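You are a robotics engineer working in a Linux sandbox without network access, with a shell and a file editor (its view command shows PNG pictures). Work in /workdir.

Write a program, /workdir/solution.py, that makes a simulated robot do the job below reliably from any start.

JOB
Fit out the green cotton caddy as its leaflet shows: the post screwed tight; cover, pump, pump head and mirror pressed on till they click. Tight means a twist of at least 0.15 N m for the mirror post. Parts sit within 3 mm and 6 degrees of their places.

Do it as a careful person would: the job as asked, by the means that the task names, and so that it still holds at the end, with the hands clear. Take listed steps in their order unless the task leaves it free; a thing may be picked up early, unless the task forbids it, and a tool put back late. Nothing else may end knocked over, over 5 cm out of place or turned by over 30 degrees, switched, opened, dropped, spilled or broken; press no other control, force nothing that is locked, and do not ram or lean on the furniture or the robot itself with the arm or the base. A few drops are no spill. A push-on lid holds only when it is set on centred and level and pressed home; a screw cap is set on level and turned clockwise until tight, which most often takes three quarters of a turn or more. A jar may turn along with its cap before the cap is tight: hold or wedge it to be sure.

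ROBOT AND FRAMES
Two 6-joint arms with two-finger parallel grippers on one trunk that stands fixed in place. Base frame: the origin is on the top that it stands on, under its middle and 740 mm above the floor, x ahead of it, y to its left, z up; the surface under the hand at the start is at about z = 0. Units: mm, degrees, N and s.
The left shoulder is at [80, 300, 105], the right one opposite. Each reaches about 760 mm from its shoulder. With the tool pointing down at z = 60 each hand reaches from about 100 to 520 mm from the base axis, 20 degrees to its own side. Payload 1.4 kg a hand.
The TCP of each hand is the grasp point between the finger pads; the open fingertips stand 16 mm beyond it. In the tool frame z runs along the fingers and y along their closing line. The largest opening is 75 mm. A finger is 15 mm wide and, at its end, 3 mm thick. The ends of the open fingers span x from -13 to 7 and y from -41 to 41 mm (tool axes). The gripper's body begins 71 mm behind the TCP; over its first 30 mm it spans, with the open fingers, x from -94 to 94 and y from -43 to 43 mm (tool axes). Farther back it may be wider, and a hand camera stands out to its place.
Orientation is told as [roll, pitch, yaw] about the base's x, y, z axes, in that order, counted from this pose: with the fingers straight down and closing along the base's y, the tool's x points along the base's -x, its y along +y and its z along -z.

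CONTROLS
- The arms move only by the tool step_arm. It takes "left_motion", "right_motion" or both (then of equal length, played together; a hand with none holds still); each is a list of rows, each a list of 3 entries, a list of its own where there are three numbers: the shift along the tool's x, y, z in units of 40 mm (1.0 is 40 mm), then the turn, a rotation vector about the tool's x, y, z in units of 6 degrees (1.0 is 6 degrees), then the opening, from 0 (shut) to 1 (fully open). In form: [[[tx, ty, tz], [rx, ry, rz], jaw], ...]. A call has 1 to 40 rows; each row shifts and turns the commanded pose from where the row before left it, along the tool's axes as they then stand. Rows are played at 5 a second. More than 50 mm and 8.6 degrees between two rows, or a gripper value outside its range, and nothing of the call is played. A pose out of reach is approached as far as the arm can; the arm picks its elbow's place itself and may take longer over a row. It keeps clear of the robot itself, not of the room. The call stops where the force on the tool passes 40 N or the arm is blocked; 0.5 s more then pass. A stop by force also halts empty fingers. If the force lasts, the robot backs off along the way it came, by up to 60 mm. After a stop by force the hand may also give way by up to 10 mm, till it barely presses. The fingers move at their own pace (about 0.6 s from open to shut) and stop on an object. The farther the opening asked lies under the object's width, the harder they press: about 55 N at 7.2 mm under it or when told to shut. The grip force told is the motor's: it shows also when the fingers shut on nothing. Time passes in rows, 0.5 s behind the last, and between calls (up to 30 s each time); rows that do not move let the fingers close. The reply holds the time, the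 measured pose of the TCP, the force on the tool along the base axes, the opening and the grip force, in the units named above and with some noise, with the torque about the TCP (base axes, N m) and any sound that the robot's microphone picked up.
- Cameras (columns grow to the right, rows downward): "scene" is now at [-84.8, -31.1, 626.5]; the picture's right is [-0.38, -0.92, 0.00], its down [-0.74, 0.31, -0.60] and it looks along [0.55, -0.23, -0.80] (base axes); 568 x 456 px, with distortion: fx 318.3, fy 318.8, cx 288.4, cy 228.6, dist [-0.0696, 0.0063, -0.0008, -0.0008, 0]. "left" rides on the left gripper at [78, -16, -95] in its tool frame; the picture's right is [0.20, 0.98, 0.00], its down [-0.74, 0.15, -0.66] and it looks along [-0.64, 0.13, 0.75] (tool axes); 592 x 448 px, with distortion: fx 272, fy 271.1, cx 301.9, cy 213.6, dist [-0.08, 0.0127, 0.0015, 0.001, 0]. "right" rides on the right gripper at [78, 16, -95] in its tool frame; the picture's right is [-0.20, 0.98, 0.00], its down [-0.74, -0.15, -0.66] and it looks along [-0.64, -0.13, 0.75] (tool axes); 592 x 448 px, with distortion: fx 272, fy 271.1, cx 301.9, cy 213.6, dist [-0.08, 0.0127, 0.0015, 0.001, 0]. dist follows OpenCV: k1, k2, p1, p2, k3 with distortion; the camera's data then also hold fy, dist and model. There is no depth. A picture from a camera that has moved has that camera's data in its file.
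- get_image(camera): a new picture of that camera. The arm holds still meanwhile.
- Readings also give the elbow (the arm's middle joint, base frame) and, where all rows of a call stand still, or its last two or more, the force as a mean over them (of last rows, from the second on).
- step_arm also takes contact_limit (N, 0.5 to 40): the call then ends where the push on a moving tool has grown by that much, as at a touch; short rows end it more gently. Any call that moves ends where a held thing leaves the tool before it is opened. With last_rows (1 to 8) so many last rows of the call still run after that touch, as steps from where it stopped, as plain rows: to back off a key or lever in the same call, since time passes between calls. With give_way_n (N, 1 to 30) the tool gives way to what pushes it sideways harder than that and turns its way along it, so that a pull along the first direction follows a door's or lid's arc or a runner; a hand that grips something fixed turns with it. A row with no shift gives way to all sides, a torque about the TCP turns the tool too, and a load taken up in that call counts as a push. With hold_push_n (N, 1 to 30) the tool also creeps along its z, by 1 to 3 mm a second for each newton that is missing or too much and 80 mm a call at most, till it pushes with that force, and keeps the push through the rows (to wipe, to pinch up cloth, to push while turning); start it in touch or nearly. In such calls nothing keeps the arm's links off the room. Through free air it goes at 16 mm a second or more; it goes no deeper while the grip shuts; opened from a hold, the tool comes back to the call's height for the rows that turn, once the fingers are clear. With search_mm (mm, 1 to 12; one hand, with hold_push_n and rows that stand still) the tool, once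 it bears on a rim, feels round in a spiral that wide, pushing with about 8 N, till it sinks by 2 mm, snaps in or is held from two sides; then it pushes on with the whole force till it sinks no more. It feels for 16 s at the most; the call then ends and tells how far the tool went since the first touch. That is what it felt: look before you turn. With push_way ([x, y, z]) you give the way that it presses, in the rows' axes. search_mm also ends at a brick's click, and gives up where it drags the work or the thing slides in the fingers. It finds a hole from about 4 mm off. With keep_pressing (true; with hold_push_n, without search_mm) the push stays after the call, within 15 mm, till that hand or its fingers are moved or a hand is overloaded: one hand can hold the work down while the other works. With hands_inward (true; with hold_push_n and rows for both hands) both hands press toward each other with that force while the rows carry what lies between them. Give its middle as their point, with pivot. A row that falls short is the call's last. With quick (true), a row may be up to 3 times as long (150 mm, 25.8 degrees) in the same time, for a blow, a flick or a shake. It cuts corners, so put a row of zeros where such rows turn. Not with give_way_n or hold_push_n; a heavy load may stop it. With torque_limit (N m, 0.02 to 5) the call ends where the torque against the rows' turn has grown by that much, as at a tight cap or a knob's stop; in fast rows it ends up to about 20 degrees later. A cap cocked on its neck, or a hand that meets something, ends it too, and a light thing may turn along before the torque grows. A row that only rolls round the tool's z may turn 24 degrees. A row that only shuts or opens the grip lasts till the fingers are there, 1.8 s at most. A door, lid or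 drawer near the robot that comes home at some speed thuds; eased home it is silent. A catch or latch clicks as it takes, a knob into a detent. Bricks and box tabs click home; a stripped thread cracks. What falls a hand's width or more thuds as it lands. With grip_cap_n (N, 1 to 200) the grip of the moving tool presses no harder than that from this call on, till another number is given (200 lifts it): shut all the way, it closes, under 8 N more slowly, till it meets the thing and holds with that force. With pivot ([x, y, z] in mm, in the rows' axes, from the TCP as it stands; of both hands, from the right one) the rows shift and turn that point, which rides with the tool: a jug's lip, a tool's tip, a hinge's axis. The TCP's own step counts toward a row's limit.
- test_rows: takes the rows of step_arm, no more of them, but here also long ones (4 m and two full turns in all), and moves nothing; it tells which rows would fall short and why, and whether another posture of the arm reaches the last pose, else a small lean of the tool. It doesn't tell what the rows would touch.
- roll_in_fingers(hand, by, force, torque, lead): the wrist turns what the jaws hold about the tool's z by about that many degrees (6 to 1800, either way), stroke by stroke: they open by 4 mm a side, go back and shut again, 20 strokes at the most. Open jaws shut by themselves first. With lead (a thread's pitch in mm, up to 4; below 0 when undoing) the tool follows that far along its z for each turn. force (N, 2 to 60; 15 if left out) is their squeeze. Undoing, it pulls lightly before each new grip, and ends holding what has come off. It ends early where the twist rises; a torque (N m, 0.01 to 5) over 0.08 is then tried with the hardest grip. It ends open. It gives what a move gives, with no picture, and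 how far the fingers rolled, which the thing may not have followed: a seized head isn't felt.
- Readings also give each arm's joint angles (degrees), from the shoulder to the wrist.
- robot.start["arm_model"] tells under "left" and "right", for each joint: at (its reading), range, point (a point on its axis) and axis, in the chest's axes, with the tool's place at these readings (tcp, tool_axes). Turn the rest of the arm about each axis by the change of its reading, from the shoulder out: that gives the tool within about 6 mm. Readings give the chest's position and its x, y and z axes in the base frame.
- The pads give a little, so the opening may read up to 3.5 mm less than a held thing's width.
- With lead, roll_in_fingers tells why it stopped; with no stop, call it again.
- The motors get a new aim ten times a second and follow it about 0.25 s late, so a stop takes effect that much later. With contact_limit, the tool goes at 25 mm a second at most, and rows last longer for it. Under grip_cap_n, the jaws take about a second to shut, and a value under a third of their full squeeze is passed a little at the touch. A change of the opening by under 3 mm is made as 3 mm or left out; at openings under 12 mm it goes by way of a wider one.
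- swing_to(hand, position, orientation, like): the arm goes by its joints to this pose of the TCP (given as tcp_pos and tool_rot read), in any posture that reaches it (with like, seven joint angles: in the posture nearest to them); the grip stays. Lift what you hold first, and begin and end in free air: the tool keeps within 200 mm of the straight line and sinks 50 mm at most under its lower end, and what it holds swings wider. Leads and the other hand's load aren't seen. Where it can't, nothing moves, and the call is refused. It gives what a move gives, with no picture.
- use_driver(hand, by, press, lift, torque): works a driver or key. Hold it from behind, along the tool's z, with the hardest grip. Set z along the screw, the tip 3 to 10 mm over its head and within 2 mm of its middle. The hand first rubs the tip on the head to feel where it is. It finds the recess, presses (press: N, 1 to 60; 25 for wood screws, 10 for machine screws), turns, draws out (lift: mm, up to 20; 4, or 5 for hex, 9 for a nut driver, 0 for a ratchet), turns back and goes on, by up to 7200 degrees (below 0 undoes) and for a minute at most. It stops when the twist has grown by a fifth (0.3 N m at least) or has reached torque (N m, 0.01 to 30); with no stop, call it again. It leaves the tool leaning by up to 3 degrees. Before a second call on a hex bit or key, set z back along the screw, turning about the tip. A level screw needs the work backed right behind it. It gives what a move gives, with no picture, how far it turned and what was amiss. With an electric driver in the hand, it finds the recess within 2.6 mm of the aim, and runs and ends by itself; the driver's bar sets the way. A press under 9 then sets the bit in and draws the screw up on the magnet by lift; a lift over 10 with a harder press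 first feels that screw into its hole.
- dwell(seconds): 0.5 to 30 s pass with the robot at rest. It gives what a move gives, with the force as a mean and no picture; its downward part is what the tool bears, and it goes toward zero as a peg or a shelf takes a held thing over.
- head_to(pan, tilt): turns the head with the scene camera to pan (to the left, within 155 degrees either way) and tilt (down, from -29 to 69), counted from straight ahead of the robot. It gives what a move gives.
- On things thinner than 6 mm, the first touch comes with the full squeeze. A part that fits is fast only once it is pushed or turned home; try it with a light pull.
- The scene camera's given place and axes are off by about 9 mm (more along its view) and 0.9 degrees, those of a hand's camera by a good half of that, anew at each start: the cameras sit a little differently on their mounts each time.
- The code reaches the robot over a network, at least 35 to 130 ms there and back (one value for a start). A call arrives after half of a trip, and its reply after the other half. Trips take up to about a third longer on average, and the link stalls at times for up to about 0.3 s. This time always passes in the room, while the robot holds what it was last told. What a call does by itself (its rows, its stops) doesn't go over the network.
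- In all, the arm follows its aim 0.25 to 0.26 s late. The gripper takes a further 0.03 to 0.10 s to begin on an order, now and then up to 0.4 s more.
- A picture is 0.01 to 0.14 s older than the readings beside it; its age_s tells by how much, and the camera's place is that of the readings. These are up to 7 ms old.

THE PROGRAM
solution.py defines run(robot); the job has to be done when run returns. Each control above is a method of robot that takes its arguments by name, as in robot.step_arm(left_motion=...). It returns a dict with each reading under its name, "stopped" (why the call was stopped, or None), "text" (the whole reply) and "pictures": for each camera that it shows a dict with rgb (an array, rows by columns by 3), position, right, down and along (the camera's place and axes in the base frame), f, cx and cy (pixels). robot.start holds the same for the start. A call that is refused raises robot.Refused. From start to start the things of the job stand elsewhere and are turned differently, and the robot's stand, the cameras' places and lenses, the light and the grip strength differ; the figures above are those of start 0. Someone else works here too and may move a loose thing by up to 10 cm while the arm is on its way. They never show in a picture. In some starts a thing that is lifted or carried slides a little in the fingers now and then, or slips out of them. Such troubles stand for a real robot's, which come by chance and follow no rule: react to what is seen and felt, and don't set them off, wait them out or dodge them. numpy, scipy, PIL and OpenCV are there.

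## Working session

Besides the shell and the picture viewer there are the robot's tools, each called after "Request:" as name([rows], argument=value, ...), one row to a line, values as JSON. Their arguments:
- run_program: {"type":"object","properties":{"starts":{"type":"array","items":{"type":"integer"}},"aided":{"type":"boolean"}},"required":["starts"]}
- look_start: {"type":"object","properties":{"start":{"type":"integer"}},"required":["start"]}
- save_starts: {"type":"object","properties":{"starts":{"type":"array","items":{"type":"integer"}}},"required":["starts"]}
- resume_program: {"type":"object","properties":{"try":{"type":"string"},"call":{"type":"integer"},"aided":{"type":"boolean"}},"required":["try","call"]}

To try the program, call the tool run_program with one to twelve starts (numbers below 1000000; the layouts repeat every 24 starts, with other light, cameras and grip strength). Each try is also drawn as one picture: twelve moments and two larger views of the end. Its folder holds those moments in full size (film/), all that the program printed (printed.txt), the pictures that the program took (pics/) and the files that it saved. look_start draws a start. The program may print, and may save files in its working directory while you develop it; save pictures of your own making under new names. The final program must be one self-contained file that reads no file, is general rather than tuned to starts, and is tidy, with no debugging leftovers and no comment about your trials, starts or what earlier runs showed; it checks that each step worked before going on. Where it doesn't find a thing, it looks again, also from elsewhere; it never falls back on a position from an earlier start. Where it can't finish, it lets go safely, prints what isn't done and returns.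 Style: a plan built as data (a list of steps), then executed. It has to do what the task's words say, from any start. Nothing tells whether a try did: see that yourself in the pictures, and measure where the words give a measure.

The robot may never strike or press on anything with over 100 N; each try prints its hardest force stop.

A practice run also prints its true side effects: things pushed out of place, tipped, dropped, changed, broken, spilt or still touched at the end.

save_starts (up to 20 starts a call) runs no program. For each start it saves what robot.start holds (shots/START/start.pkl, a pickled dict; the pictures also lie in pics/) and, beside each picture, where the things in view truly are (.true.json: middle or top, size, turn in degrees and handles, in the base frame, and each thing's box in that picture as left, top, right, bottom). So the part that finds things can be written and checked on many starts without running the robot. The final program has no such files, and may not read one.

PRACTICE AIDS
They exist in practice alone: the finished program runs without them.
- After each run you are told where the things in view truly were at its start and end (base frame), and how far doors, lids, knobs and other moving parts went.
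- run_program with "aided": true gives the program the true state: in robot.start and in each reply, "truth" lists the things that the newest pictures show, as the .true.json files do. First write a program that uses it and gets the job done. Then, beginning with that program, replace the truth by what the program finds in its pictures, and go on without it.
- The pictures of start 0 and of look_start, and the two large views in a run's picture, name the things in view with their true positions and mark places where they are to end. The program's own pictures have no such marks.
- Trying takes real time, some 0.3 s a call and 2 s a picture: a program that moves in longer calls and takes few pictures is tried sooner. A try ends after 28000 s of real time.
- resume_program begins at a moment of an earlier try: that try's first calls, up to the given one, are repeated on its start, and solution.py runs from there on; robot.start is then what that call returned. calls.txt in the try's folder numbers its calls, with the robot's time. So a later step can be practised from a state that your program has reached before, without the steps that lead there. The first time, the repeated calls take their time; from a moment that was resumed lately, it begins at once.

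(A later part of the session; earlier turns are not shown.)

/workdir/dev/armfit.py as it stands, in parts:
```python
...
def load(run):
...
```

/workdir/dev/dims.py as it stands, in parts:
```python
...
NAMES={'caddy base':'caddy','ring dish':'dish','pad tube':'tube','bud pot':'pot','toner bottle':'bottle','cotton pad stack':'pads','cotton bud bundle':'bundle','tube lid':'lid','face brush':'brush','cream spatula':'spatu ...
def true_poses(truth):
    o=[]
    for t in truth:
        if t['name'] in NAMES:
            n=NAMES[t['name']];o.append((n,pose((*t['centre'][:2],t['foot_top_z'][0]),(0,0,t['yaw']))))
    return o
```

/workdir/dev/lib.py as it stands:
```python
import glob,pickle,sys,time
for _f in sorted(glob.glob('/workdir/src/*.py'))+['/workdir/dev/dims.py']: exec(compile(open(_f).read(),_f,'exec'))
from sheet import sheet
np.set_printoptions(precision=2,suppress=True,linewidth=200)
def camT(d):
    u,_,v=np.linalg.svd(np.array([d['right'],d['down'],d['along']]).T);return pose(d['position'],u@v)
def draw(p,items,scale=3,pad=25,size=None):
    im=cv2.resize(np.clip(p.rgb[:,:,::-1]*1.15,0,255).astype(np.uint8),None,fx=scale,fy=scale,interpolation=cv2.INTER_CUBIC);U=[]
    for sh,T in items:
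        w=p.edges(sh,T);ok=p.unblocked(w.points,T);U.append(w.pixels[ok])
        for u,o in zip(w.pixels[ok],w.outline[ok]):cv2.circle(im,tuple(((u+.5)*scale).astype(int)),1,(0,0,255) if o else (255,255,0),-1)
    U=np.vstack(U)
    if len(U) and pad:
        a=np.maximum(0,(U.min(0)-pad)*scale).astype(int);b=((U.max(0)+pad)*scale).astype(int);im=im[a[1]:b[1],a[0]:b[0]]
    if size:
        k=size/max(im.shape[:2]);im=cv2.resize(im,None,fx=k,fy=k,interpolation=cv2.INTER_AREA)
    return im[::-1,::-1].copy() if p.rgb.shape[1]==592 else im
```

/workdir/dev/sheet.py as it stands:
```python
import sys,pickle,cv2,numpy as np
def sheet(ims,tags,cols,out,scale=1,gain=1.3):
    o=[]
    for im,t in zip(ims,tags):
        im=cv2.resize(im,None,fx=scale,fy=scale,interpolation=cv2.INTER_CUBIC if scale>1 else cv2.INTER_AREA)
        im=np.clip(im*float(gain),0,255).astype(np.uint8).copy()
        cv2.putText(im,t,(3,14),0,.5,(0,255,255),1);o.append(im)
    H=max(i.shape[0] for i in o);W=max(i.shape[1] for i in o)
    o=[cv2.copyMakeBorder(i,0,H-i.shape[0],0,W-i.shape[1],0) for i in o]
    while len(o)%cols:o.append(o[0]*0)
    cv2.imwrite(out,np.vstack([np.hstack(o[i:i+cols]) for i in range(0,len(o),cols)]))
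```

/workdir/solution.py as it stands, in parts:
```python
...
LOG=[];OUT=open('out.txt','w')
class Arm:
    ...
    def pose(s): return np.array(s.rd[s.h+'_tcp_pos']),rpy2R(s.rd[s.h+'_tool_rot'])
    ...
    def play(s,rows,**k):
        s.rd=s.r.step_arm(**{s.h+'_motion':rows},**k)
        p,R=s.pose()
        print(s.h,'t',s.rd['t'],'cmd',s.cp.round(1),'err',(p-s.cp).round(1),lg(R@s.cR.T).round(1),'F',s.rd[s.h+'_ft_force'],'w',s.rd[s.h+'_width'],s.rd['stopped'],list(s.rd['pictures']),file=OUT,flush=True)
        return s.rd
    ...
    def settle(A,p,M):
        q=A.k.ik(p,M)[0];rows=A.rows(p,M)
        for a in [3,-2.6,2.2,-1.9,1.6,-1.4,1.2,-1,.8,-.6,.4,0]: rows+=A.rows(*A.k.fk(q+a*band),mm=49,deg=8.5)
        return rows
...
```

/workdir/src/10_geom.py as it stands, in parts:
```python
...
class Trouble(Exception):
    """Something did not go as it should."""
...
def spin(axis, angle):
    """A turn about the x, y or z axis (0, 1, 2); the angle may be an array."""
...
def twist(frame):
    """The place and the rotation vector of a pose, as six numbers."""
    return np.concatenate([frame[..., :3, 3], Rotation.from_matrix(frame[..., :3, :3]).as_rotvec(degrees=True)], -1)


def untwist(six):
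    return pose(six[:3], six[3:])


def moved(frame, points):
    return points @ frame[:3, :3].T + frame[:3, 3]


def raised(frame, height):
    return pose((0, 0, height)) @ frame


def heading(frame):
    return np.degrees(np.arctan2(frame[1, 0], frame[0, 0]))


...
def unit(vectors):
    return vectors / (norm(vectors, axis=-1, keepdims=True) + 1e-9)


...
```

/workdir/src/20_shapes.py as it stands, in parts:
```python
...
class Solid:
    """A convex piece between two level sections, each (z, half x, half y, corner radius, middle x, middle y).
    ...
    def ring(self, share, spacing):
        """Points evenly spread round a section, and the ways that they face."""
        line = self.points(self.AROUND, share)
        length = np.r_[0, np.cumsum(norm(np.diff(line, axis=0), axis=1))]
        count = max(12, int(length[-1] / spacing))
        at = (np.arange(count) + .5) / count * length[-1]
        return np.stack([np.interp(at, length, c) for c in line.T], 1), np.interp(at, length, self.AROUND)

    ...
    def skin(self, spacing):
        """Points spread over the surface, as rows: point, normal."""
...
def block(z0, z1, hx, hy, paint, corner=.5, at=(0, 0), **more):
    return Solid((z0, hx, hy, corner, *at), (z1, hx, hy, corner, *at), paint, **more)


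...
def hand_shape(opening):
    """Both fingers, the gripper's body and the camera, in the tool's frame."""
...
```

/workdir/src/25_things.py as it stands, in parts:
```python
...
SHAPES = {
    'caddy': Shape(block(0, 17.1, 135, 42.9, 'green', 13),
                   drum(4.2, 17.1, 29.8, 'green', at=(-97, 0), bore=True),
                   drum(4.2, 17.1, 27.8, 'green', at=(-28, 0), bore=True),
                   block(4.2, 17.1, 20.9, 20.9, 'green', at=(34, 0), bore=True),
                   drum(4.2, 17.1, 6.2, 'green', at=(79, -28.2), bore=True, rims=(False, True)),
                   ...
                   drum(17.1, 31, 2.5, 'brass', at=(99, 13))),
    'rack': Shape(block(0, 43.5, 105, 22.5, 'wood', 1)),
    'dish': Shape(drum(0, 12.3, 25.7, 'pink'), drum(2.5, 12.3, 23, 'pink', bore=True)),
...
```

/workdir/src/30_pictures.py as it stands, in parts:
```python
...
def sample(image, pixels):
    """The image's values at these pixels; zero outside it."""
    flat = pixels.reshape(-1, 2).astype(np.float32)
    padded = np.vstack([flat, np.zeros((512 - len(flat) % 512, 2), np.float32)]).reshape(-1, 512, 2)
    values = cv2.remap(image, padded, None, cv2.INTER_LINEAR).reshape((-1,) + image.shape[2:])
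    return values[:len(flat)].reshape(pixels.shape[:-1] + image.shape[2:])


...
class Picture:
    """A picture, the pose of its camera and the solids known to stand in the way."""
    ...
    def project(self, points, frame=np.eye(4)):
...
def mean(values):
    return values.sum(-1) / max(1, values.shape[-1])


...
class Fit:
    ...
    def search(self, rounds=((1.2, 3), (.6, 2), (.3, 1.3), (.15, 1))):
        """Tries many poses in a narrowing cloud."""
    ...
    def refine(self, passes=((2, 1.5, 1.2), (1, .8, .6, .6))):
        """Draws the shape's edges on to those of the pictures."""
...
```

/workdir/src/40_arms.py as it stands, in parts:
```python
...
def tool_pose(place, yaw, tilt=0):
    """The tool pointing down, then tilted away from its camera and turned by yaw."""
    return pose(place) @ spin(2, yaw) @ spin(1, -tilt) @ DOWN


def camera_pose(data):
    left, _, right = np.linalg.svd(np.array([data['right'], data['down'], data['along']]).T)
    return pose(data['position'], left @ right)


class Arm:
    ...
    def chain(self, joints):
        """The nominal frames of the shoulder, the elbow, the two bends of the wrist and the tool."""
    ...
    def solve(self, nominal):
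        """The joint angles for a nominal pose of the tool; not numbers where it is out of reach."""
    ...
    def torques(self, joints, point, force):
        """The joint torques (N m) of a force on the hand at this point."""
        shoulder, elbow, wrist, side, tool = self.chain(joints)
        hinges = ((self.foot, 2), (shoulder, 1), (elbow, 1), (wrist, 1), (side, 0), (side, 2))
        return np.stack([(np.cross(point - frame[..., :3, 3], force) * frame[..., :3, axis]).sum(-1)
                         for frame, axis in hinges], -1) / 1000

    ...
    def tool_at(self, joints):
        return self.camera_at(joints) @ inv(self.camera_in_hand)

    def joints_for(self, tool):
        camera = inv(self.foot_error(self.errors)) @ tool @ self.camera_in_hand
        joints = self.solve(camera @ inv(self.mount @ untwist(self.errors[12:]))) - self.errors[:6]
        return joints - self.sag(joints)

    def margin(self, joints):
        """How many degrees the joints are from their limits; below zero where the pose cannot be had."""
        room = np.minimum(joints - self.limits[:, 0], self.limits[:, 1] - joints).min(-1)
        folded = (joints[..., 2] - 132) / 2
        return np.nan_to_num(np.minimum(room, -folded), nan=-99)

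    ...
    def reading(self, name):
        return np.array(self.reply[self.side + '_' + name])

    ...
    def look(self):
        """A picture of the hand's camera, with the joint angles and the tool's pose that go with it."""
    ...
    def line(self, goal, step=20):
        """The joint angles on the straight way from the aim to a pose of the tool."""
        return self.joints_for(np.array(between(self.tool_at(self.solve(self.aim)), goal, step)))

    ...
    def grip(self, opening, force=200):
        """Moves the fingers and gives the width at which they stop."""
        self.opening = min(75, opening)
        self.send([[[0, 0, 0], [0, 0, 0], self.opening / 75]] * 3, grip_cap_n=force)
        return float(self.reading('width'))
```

```bash
cd /workdir && sed -i "s/'rack': Shape(block(0, 43.5, 105, 22.5, 'wood', 1)),/'rack': Shape(block(0, 43.5, 104, 23, 'wood', 1)),/" src/25_things.py && cat > src/50_room.py <<'E'
# ---------------------------------------------------------------- the room

LEAFLETS = Solid((0, 50, 700, 1, 575, 0), (300, 50, 700, 1, 755, 0), 'white')
FAR = 60


def kind(name):
    return name.split()[0]


def body_points(side):
    """Points on the gripper's body and on its camera, in the tool's frame."""
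    lens = (80, 16 if side == 'right' else -16)
    solids = (block(-135, -58, 50, 45, 'black', at=(-43, 0)), block(-135, -104, 45, 25, 'black', at=(50, 0)),
              block(-116, -78, 19, 19, 'black', 8, lens))
    return np.vstack([np.vstack([s.skin(9)[:, :3], s.ring(1, 6)[0]]) for s in solids])


BODIES = {side: body_points(side) for side in ('left', 'right')}


class Room:
    """Where the things are believed to be, and how an arm gets about among them."""

    def __init__(self):
        self.poses = {}

    def blockers(self, without=()):
        return np.vstack([np.zeros((0, 26, 4))] + [SHAPES[kind(name)].opaque @ inv(frame)
                                                   for name, frame in self.poses.items() if name not in without])

    def distances(self, points, without=()):
        """How far each point is from the nearest thing, up to FAR."""
        points = np.c_[points, np.ones(len(points))]
        result = np.minimum(FAR, (points @ LEAFLETS.planes.T).max(1))
        for name, frame in self.poses.items():
            if name not in without:
                shape, local = SHAPES[kind(name)], points @ inv(frame).T
                near = (norm(local[:, :2], axis=1) < shape.radius + FAR) & (local[:, 2] < shape.height + FAR)
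                for planes in shape.planes:
                    result[near] = np.minimum(result[near], (local[near] @ planes.T).max(1, initial=-FAR))
        return result

    def clearance(self, arm, joints, points, without=()):
        """The least room round these points of the tool's frame, and round the arm, over a path of joint angles."""
        if arm.margin(joints).min() < 2:
            return -FAR
        tools, (_, elbow, wrist, side, _) = arm.tool_at(joints), arm.chain(joints)
        hand = (points @ tools[:, :3, :3].transpose(0, 2, 1) + tools[:, None, :3, 3]).reshape(-1, 3)
        links = np.vstack([(elbow + k * (wrist - elbow))[:, :3, 3] for k in np.linspace(0, 1, 7)] + [side[:, :3, 3]])
        return min(self.distances(hand, without).min(), 2 * (self.distances(links, without).min() - 40))

    def route(self, arm, goal, load=None, without=(), wanted=16):
        """The legs of a low, free way to a pose of the tool: up, across and down. load holds the points carried."""
        start = arm.tool_at(arm.solve(arm.aim))
        points = np.vstack([hand_shape(arm.opening).hull[::2], BODIES[arm.side][::3]] + [load] * (load is not None))
        best = (-FAR, None)
        for height in np.arange(min(start[2, 3], goal[2, 3]), 300, 15):
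            up, down = (self.ascent(arm, end, height) for end in (start, goal))
            if up is None or down is None:
                break
            for pull in (0, 15):
                across = self.sweep(arm, up[-1], down[-1], pull)
                floor = min((points @ tool[2, :3]).min() + tool[2, 3] for tool in arm.tool_at(across))
                ends = [self.clearance(arm, leg[:1], points, without) for leg in (up, down)]
                room = min(self.clearance(arm, across, points, without), floor + 4)
                room = min([room] + [wanted + 1 + self.clearance(arm, leg, points, without) - min(end, wanted)
                                     for leg, end in zip((up, down), ends)])
                if room > best[0]:
                    best = (room, [leg for leg in (up[1:], across[1:], down[-2::-1]) if len(leg)])
                if room >= wanted:
                    return best[1]
        if best[0] < 6:
            raise Trouble('there is no free way for the %s hand' % arm.side)
        return best[1]

    @staticmethod
    def ascent(arm, start, height):
        """Joint angles that take the tool up to this height; it tilts outward where the arm needs that."""
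        path, tilt = [arm.joints_for(start)], 0
        outward = unit(start[:3, 3] - arm.foot[:3, 3])
        axis = unit(np.cross(outward, [0, 0, 1]))
        for lift in np.linspace(0, height - start[2, 3], 2 + max(0, int((height - start[2, 3]) / 20)))[1:]:
            while lift > 0:
                joints = arm.joints_for(pose(start[:3, 3] + [0, 0, lift], axis * tilt) @ pose(turn=start[:3, :3]))
                if arm.margin(joints) >= 2.5:
                    path.append(joints)
                    break
                tilt += 2
                if tilt > 30:
                    return None
        return np.array(path)

    @staticmethod
    def sweep(arm, start, end, pull):
        """Joint angles from start to end; pull draws the arm in and up on the way."""
        ends = arm.tool_at(np.array([start, end]))
        count = 2 + int(max(norm(ends[1, :3, 3] - ends[0, :3, 3]) / 25, abs(end - start).max() / 6))
        share = np.linspace(0, 1, count)[:, None]
        return start + share * (end - start) + np.sin(np.pi * share) * [0, -pull, .6 * pull, 0, 0, 0]


E
cat > src/60_setup.py <<'E'
# ---------------------------------------------------------------- getting ready

WORK_AREA = (110, 570, -470, 300)
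PARKS = {'left': tool_pose((195, 490, 220), 50, 25), 'right': tool_pose((195, -490, 220), -50, 25)}


def sight_caddy(picture):
    """The caddy's pose from the green patch that it makes on the table, or None."""
    x0, x1, y0, y1 = WORK_AREA
    spots = np.moveaxis(np.mgrid[x0 - 60:x1:2, y0:y1:2, 17:18], 0, -1)[:, :, 0]
    green = (sample(picture.map('green', 1), picture.project(spots)) > .5).astype(np.uint8)
    count, labels, stats, _ = cv2.connectedComponentsWithStats(green)
    if count < 2:
        return None
    patch = spots[labels == 1 + np.argmax(stats[1:, cv2.CC_STAT_AREA])][:, :2]
    middle, (wide, high), angle = cv2.minAreaRect(patch.astype(np.float32))
    fits = [Fit([picture], SHAPES['caddy'], pose((*middle, 0), (0, 0, angle + 90 * (wide < high) + turn)),
                [6, 6, 8, .5, .5, 2]).search().refine() for turn in (0, 180)]
    best = max(fits, key=lambda match: match.edges)
    return best.pose if best.edges > .45 and best.colour > .6 else None


def flattened(frame, level=0):
    return pose((*frame[:2, 3], level), (0, 0, heading(frame)))


def caddy_views(arm, room, count):
    """Varied poses of the tool from which its camera sees the whole caddy, in an order that is short to go through."""
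    caddy, random = room.poses['caddy'], np.random.default_rng(1)
    points = np.vstack([hand_shape(75).hull[::4], BODIES[arm.side][::4]])
    places = random.uniform([150, -220, 120], [460, 220, 200], (6000, 3)) + [0, caddy[1, 3], 0]
    offsets = places - arm.foot[:3, 3]
    roll, tilt, yaw = random.uniform([-18, 0, -95], [18, 38, 95], (len(places), 3)).T
    tools = (pose(places) @ spin(2, np.degrees(np.arctan2(offsets[:, 1], offsets[:, 0]))) @ spin(0, roll)
             @ spin(1, -tilt) @ spin(2, yaw) @ DOWN)
    joints = arm.joints_for(tools)
    ends = inv(tools @ arm.camera_in_hand) @ caddy @ np.array([[-120, 0, 17, 1], [120, 0, 17, 1]]).T
    x, y = ends[:, 0] / ends[:, 2], ends[:, 1] / ends[:, 2]
    good = ((ends[:, 2] > 50) & (norm(ends[:, :3], axis=1) < 400) & (abs(x) < .95) & (y > -.7) & (y < .1)).all(1)
    joints = joints[good & (arm.margin(joints) > 6) & (norm(offsets[:, :2], axis=1) > 200)][:150]
    joints = np.array([q for q in joints if room.clearance(arm, q[None], points) > 38])
    if len(joints) < count:
        raise Trouble('the %s hand has no view of the caddy' % arm.side)
    chosen, weights = [joints[np.argmin(norm(joints - np.median(joints, 0), axis=1))]], [1, 1, 1, 1, 1.5, .5]
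    while len(chosen) < count:
        chosen.append(joints[np.argmax(norm((joints[:, None] - chosen) * weights, axis=2).min(1))])
    tour = [chosen.pop(0)]
    while chosen:
        tour.append(chosen.pop(int(np.argmin(abs(chosen - tour[-1]).max(1)))))
    return arm.tool_at(np.array(tour))


E
cat > src/70_job.py <<'E'
# ---------------------------------------------------------------- the job

class Job:
    def __init__(self, robot):
        self.robot, self.room = robot, Room()
        self.arms = {side: Arm(robot, side) for side in ('right', 'left')}
        self.scene_error = np.eye(4)

    def overview(self):
        data = self.robot.get_image(camera='scene')['pictures']['scene']
        return Picture(data, self.scene_error @ camera_pose(data))

    def travel(self, arm, goal, load=None, without=(), wanted=16):
        for leg in self.room.route(arm, goal, load, without, wanted):
            if not arm.play(leg):
                raise Trouble('the %s arm was stopped on its way' % arm.side)

    def park(self, arm):
        self.travel(arm, PARKS[arm.side], wanted=25)

    def stand_clear(self):
        """Lifts both hands from wherever they start and swings them out of the scene camera's way."""
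        for arm in self.arms.values():
            start = arm.tool()
            lifted = tool_pose(start[:3, 3] + [20, 0, 85], heading(start @ DOWN), 25)
            arm.play(arm.line(raised(start, 15)))
            arm.play(arm.line(lifted))
            arm.play(Room.sweep(arm, arm.joints_for(lifted), arm.joints_for(PARKS[arm.side]), 0))
        self.robot.head_to(pan=-10, tilt=52)

    def find_caddy(self):
        picture = self.overview()
        found = sight_caddy(picture)
        if found is None:
            raise Trouble('the caddy is not to be seen')
        self.room.poses['caddy'] = flattened(found)
        self.scene_error = self.room.poses['caddy'] @ inv(found) @ self.scene_error

    def calibrate(self, arm):
        caddy, sights, pictures = self.room.poses['caddy'], [], []
        for tool in caddy_views(arm, self.room, 10):
            self.travel(arm, tool, wanted=20 if sights else 35)
            arm.settle(tool, within=2)
            picture = arm.look()
            arm.mounts.append(twist(inv(arm.chain(arm.joints())[-1]) @ camera_pose(picture.data)))
            picture.blockers = np.vstack([picture.blockers, self.room.blockers(['caddy'])])
            guess = caddy
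            for spread in ([8, 8, 8, 3, 3, 3],) * (2 if len(sights) < 3 else 0) + ([4, 4, 4, 1.5, 1.5, 1.5],):
                match = Fit([picture], SHAPES['caddy'], guess, spread, picture.camera).search().refine()
                guess = match.pose
            if match.edges > .6 and match.seen > 150:
                pictures.append(picture)
                sights.append((picture.joints, inv(picture.camera) @ match.pose))
                arm.calibrate(sights, caddy)
        arm.mount = untwist(np.mean(arm.mounts, 0))
        sights = [(arm.solve(camera_pose(p.data) @ inv(arm.mount)), seen) for p, (_, seen) in zip(pictures, sights)]
        misfits = arm.calibrate(sights, caddy)
        still = Picture(dict(picture.data, rgb=np.mean([p.data['rgb'] for p in pictures], 0)), np.eye(4), picture.gain)
        fingers = Fit([still], hand_shape(75), inv(arm.camera_in_hand @ pose()) @ pose((0, 0, -3)),
                      [1.5, 1.5, 2, .1, .1, .1], floor=-999).search().refine()
        arm.camera_in_hand = inv(fingers.pose)
        self.park(arm)
        return misfits


E
cat > dev/hooks.py <<'E'
# ---- development hooks
import pickle,time as _time,traceback
np.set_printoptions(precision=1,suppress=True,linewidth=220)
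OUT=open('out.txt','w');LOG=dict(calls=[],fits=[],pics=[]);STATE=dict(truth={},t=0,n=0)
def log(*a): print('[%d %.0f]'%(STATE['n'],STATE['t']),*a,file=OUT,flush=True)
class Spy:
    def __init__(s,r):
        s.r=r;s.start=r.start;s.Refused=r.Refused;s.note(r.start)
    def note(s,rd):
        seen={}
        for t in rd.get('truth',[]) or []:
            seen.setdefault(t['name'],[]).append(t)
        for n,l in seen.items():
            old=STATE['truth'].get(n)
            if old and len(old)==len(l)==1 and abs(np.array(old[0]['centre'])-l[0]['centre']).max()>1.5 and not STATE.get('quiet')==n:log('   TRUTH',n,old[0]['centre'],'->',l[0]['centre'],'yaw',l[0]['yaw'],'tilt',l[0]['tilt'])
            if not old or len(l)>=len(old):STATE['truth'][n]=l
        STATE['last']=rd.get('truth')
    def __getattr__(s,name):
        def f(**k):
            rd=getattr(s.r,name)(**k);STATE['t']=rd.get('t',STATE['t']);STATE['n']+=name!='test_rows'
            if name=='get_image':
                s.note(rd);d=rd['pictures'][k['camera']];d['id']=len(LOG['pics']);LOG['pics'].append(dict(data=dict(d,rgb=cv2.imencode('.png',d['rgb'])[1]),truth=rd.get('truth'),n=STATE['n']))
            else:
                LOG['calls'].append(dict(name=name,k=k,n=STATE['n'],rd={a:b for a,b in rd.items() if a not in('pictures','truth')}))
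                extra=[l for l in rd['text'].split('\n') if not l.startswith(('t:','left_','right_','chest','head pan','truth'))]
                if (extra or rd.get('stopped')) and name!='test_rows':log('   SAYS',name,rd.get('stopped'),' | '.join(extra)[:400])
            return rd
        return f
_refine=Fit.refine
def _logged(self,*a,**k):
    m=_refine(self,*a,**k);name=next((n for n,s in SHAPES.items() if s is self.shape),'hand')
    LOG['fits'].append(dict(name=name,n=STATE['n'],match=tuple(m),guess=self.about@self.local,about=self.about,basis=self.basis,floor=self.floor,pics=[dict(id=p.data.get('id'),camera=p.camera,gain=p.gain,blockers=p.blockers.astype(np.float32),tool=getattr(p,'tool',None)) for p in self.pictures]))
    return m
Fit.refine=_logged
def truth_world(job):
    tp=true_poses([t for l in STATE['truth'].values() for t in l]);return tp
def aided_survey(job):
    tp=truth_world(job);C=dict(tp)['caddy'];E=STATE['E']=job.room.poses['caddy']@inv(C);k=0
    for n,T in tp:
        if n=='pads':k+=1;n='pads %d'%k
        if n!='caddy':job.room.poses[n]=E@T
    a,b=job.room.poses['pump'][:2,3],job.room.poses['mirror'][:2,3]
    job.room.poses['rack']=pose((*a,0),(0,0,np.degrees(np.arctan2(*(b-a)[::-1]))))@pose((78,0,0))
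    log('gauge',twist(E))
def run(robot):
    t0=_time.time()
    try: main(Spy(robot))
    except Exception: log(traceback.format_exc());print(traceback.format_exc()[-600:])
    finally: log('real s',round(_time.time()-t0));pickle.dump(LOG,open('log.pkl','wb'))
E
cat > dev/build.sh <<'E'
#!/bin/bash
# build.sh [extra dev file]: solution.py = sources (+ hooks + the dev file)
cd /workdir
if [ -z "$1" ]; then cat src/*.py > solution.py; else
 { cat src/*.py; echo; echo 'true_run=globals().get("run")'; sed -n '/^NAMES=/,$p' dev/dims.py; cat dev/hooks.py "$@"; } > solution.py; fi
python -c "import ast;ast.parse(open('solution.py').read())"
E
chmod +x dev/build.sh; cat > dev/x1.py <<'E'
def main(robot):
    job=Job(robot);job.stand_clear();job.find_caddy();aided_survey(job)
    for arm in job.arms.values():
        log(arm.side,'misfits',job.calibrate(arm),arm.errors,arm.camera_in_hand[:3,3]-(arm.mount@untwist(arm.errors[12:]))[:3,3])
    rng=np.random.default_rng(0);C=job.room.poses['caddy']
    for arm in job.arms.values():
        base=tool_pose(moved(C,np.array([20,0,125.])),*((20,8) if arm.side=='right' else (-65,28)))
        job.travel(arm,base)
        if arm.side=='right':
          for name,amp,n in (('plain',0,4),('a1.2',1.2,6),('a1.6',1.6,6),('a2.0',2.,6)):
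            E=[]
            for i in range(6):
                top=pose(rng.normal(0,6,3))@base;arm.settle(top);goal=raised(top,-12)
                Q=arm.joints_for(np.array([raised(top,-12*(k+1)/n) for k in range(n)]))
                arm.play(np.vstack([Q+np.outer(amp*(-1.)**np.arange(n),FRICTION),Q[-1]+np.outer(amp*np.array([.7,-.5,0]),FRICTION)]))
                E.append((arm.tool()[:3,3]-goal[:3,3]))
            log(name,np.array(E).tolist().__repr__()[:0],np.mean(E,0),np.std(E,0).round(2).tolist())
        # press shut fingertips on the caddy's top
        arm.grip(0)
        for yaw,tilt in (((20,0),(90,0),(0,25)) if arm.side=='right' else ((-65,25),)):
            T=tool_pose(moved(C,np.array([70.,5,18] if arm.side=='right' else [-62,30,18.])),yaw,tilt);tip=np.array([6.7 if tilt else 0,0,16]);T=T@pose(-tip)
            job.travel(arm,raised(T,30));arm.settle(raised(T,8))
            for dz in (4,2,0,-2,-4,-6,-9,-12,-15,-18,-10,0,8):
                q=arm.joints_for(raised(T,dz));ok=arm.play(np.vstack([q+np.outer([1.3,-1.1,.8,-.5,0,0,0],FRICTION)]))
                tool=arm.tool();F=arm.reading('ft_force');M=arm.reading('ft_torque');qr=arm.joints()
                tau=arm.torques(qr,arm.chain(qr)[-1][:3,3],F)+np.array([M@f[:3,a] for f,a in zip((arm.foot,)+arm.chain(qr)[:4]+(arm.chain(qr)[3],),(2,1,1,1,0,2))])
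                log(arm.side,yaw,tilt,'dz',dz,'off',tool[:3,3]-T[:3,3],'F',F,'lag',(q-qr).round(2).tolist(),'tau',tau.round(2).tolist())
                if not ok:break
            arm.play(arm.line(raised(T,40)))
        arm.grip(75);job.park(arm)
E
dev/build.sh dev/x1.py; cat > dev/t3.py <<'E'
from lib import *
class R: pass
for i in (0,2,7,14,17):
    r=R();r.start=s=pickle.load(open(f'shots/{i}/start.pkl','rb'));d=s['pictures']['scene'];t=time.time();p=Picture(d,camera_pose(d));c=sight_caddy(p)
    import json;tp=true_poses(json.load(open(f'shots/{i}/pics/000_scene.true.json'))['things']);print(twist(inv(dict(tp)['caddy'])@c),time.time()-t)
    room=Room();room.poses=dict(tp)
    for h in('right','left'):
        A=Arm(r,h);t=time.time();V=caddy_views(A,room,10);print(h,time.time()-t,A.margin(A.joints_for(PARKS[h])));A.aim=A.chain(A.joints_for(PARKS[h]))[-1]
        for T in V:
            t=time.time();legs=room.route(A,T,wanted=20);A.aim=A.chain(legs[-1][-1])[-1]
            if i==0:print(A.joints_for(T),[len(l) for l in legs],round(time.time()-t,2))
E
python dev/t3.py
```

```text
[ 9.55 -5.67  5.38  0.06 -0.   -1.11] 0.5166580677032471
right 0.37653493881225586 14.19004922010835
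[ 35.82  -1.7  105.73  73.36  86.18  37.97] [16] 0.05
[ 48.55  -8.46  97.96  77.89 105.07  56.45] [4] 0.05
[63.18 10.42 87.24 79.42 94.8  66.64] [5] 0.04
[ 43.96  20.77  74.18  80.75 103.01  84.4 ] [7] 0.04
[ 16.39 -24.79 119.06  58.43  67.97  50.73] [8] 0.06
[ 52.8  -27.93 117.06  58.36 105.26  77.79] [7] 0.05
[ 51.33 -18.07 116.86  66.69  93.25  13.26] [11] 0.09
[  5.72 -11.57 102.34  77.87  77.17   8.3 ] [8] 0.07
[ 25.42 -14.55 102.91  81.4  102.77 -32.75] [7] 0.06
[  6.85 -12.48 111.02  69.68  77.94 -69.98] [7] 0.04
left 0.6301686763763428 14.204274417050087
[-59.72  21.46  77.97  63.58 102.38 -26.49] [23] 0.07
[-66.66  26.92  65.62  77.21  72.47 -10.02] [5] 0.06
[-55.32  37.19  41.48  78.65 110.66 -12.57] [7] 0.05
[-75.18  46.26  29.1   77.87  77.07 -62.51] [9] 0.05
[-74.09  16.13  77.05  59.51  80.33 -88.14] [8] 0.07
[-65.85  -9.48 113.39  48.53  90.17 -63.58] [7] 0.05
[-70.92   0.85 106.45  39.54  79.75   6.93] [12] 0.04
[-52.42  37.62  51.51  78.74 107.37  83.97] [13] 0.05
[-54.15  17.1   83.16  57.64 106.35  85.27] [6] 0.04
[-67.89   5.73  98.76  49.62  79.86  87.28] [5] 0.06
[-2.21 -2.25 -2.14 -0.14  0.18 -0.3 ] 0.4302990436553955
right 0.7877316474914551 14.230499529684721
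left 0.8178777694702148 14.247084423637332
[-16.84   9.53   5.6    0.3    0.     0.58] 0.38693690299987793
right 0.8074421882629395 14.175243204999248
left 0.8626866340637207 14.176358331742179
[ 1.43 -4.29  4.96  0.05 -0.15  0.69] 0.46167421340942383
right 0.8286576271057129 14.235944021702267
left 0.9055659770965576 14.265223917319446
[11.46 -1.97  6.52  0.22 -0.12 -0.11] 0.3965592384338379
right 0.6391181945800781 14.226774705207077
left 0.8706932067871094 14.257084875694247
```

Request:
run_program(starts=[0,2], aided=true)

```text
start 0: the program ran to its end; ended at 451 s after 181 calls; force stops 0; side effects: none; picture: runs/008_start0/film.png
truly, at the start (base frame, mm): caddy base middle [257.0, -157.0, 16.0], turned -101.0 degrees; ring dish middle [370.0, -285.0, 7.0], turned -92.0 degrees; pad tube middle [263.0, 45.0, 39.0], turned -94.0 degrees; bud pot middle [414.0, -132.0, 20.0], turned -55.0 degrees; toner bottle middle [484.0, 115.0, 35.0], turned -83.0 degrees; cotton pad stack middle [222.0, 144.0, 15.0], turned -63.0 degrees; cotton pad stack middle [377.0, 137.0, 15.0], turned -98.0 degrees; cotton bud bundle middle [477.0, -35.0, 36.0], turned -128.0 degrees; tube lid middle [388.0, 21.0, 14.0], turned -83.0 degrees; face brush middle [313.0, -406.0, 78.0], turned -105.0 degrees; cream spatula middle [361.0, -419.0, 68.0], turned -15.0 degrees; mirror post middle [373.0, -213.0, 49.0], turned -81.0 degrees; toner pump middle [264.0, -392.0, 39.0], turned -105.0 degrees; bud cover middle [465.0, -240.0, 27.0], turned -98.0 degrees; pump head middle [479.0, -308.0, 11.0], turned -89.0 degrees; swivel mirror middle [416.0, -434.0, 84.0], turned -105.0 degrees
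truly, at the end (base frame, mm): caddy base middle [257.0, -157.0, 16.0], turned -101.0 degrees; ring dish middle [370.0, -285.0, 7.0], turned -92.0 degrees; pad tube middle [263.0, 45.0, 39.0], turned -94.0 degrees; bud pot middle [414.0, -132.0, 20.0], turned -55.0 degrees; toner bottle middle [484.0, 115.0, 35.0], turned -83.0 degrees; cotton pad stack middle [222.0, 144.0, 15.0], turned -63.0 degrees; cotton pad stack middle [377.0, 137.0, 15.0], turned -98.0 degrees; cotton bud bundle middle [477.0, -35.0, 36.0], turned -128.0 degrees; tube lid middle [388.0, 21.0, 14.0], turned -83.0 degrees; face brush middle [313.0, -406.0, 78.0], turned -105.0 degrees; cream spatula middle [361.0, -419.0, 68.0], turned -15.0 degrees; mirror post middle [373.0, -213.0, 49.0], turned -81.0 degrees; toner pump middle [264.0, -392.0, 39.0], turned -105.0 degrees; bud cover middle [465.0, -240.0, 27.0], turned -98.0 degrees; pump head middle [479.0, -308.0, 11.0], turned -89.0 degrees; swivel mirror middle [416.0, -434.0, 84.0], turned -105.0 degrees
raceback (most recent call last):
  File "solution.py", line 1010, in run
    try: main(Spy(robot))
         ~~~~^^^^^^^^^^^^
  File "solution.py", line 1034, in main
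    job.travel(arm,raised(T,30));arm.settle(raised(T,8))
    ~~~~~~~~~~^^^^^^^^^^^^^^^^^^
  File "solution.py", line 903, in travel
    for leg in self.room.route(arm, goal, load, without, wanted):
               ~~~~~~~~~~~~~~~^^^^^^^^^^^^^^^^^^^^^^^^^^^^^^^^^^
  File "solution.py", line 809, in route
    raise Trouble('there is no free way for the %s hand' % arm.side)
<run_path>.Trouble: there is no free way for the right hand

start 2: the program ran to its end; ended at 541 s after 215 calls; force stops 0; side effects: none; picture: runs/008_start2/film.png
truly, at the start (base frame, mm): caddy base middle [281.0, -55.0, 16.0], turned -87.0 degrees; ring dish middle [383.0, -45.0, 7.0], turned -94.0 degrees; pad tube middle [156.0, 36.0, 39.0], turned -68.0 degrees; bud pot middle [296.0, 129.0, 20.0], turned -93.0 degrees; toner bottle middle [532.0, 135.0, 35.0], turned -88.0 degrees; cotton pad stack middle [191.0, 202.0, 15.0], turned -88.0 degrees; cotton pad stack middle [455.0, 211.0, 15.0], turned -106.0 degrees; cotton bud bundle middle [454.0, 141.0, 36.0], turned -96.0 degrees; tube lid middle [392.0, 62.0, 14.0], turned -100.0 degrees; face brush middle [284.0, -344.0, 78.0], turned -99.0 degrees; cream spatula middle [334.0, -352.0, 68.0], turned -9.0 degrees; mirror post middle [182.0, -185.0, 49.0], turned -111.0 degrees; toner pump middle [235.0, -336.0, 39.0], turned -99.0 degrees; bud cover middle [457.0, -151.0, 27.0], turned -102.0 degrees; pump head middle [376.0, -148.0, 11.0], turned -72.0 degrees; swivel mirror middle [390.0, -361.0, 84.0], turned -99.0 degrees
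truly, at the end (base frame, mm): caddy base middle [281.0, -55.0, 16.0], turned -87.0 degrees; ring dish middle [383.0, -45.0, 7.0], turned -94.0 degrees; pad tube middle [156.0, 36.0, 39.0], turned -68.0 degrees; bud pot middle [296.0, 129.0, 20.0], turned -93.0 degrees; toner bottle middle [532.0, 135.0, 35.0], turned -88.0 degrees; cotton pad stack middle [191.0, 202.0, 15.0], turned -88.0 degrees; cotton pad stack middle [455.0, 211.0, 15.0], turned -106.0 degrees; cotton bud bundle middle [454.0, 141.0, 36.0], turned -96.0 degrees; tube lid middle [392.0, 62.0, 14.0], turned -100.0 degrees; face brush middle [284.0, -344.0, 78.0], turned -99.0 degrees; cream spatula middle [334.0, -352.0, 68.0], turned -9.0 degrees; mirror post middle [182.0, -185.0, 49.0], turned -111.0 degrees; toner pump middle [235.0, -336.0, 39.0], turned -99.0 degrees; bud cover middle [457.0, -151.0, 27.0], turned -102.0 degrees; pump head middle [376.0, -148.0, 11.0], turned -72.0 degrees; swivel mirror middle [390.0, -361.0, 84.0], turned -99.0 degrees
```

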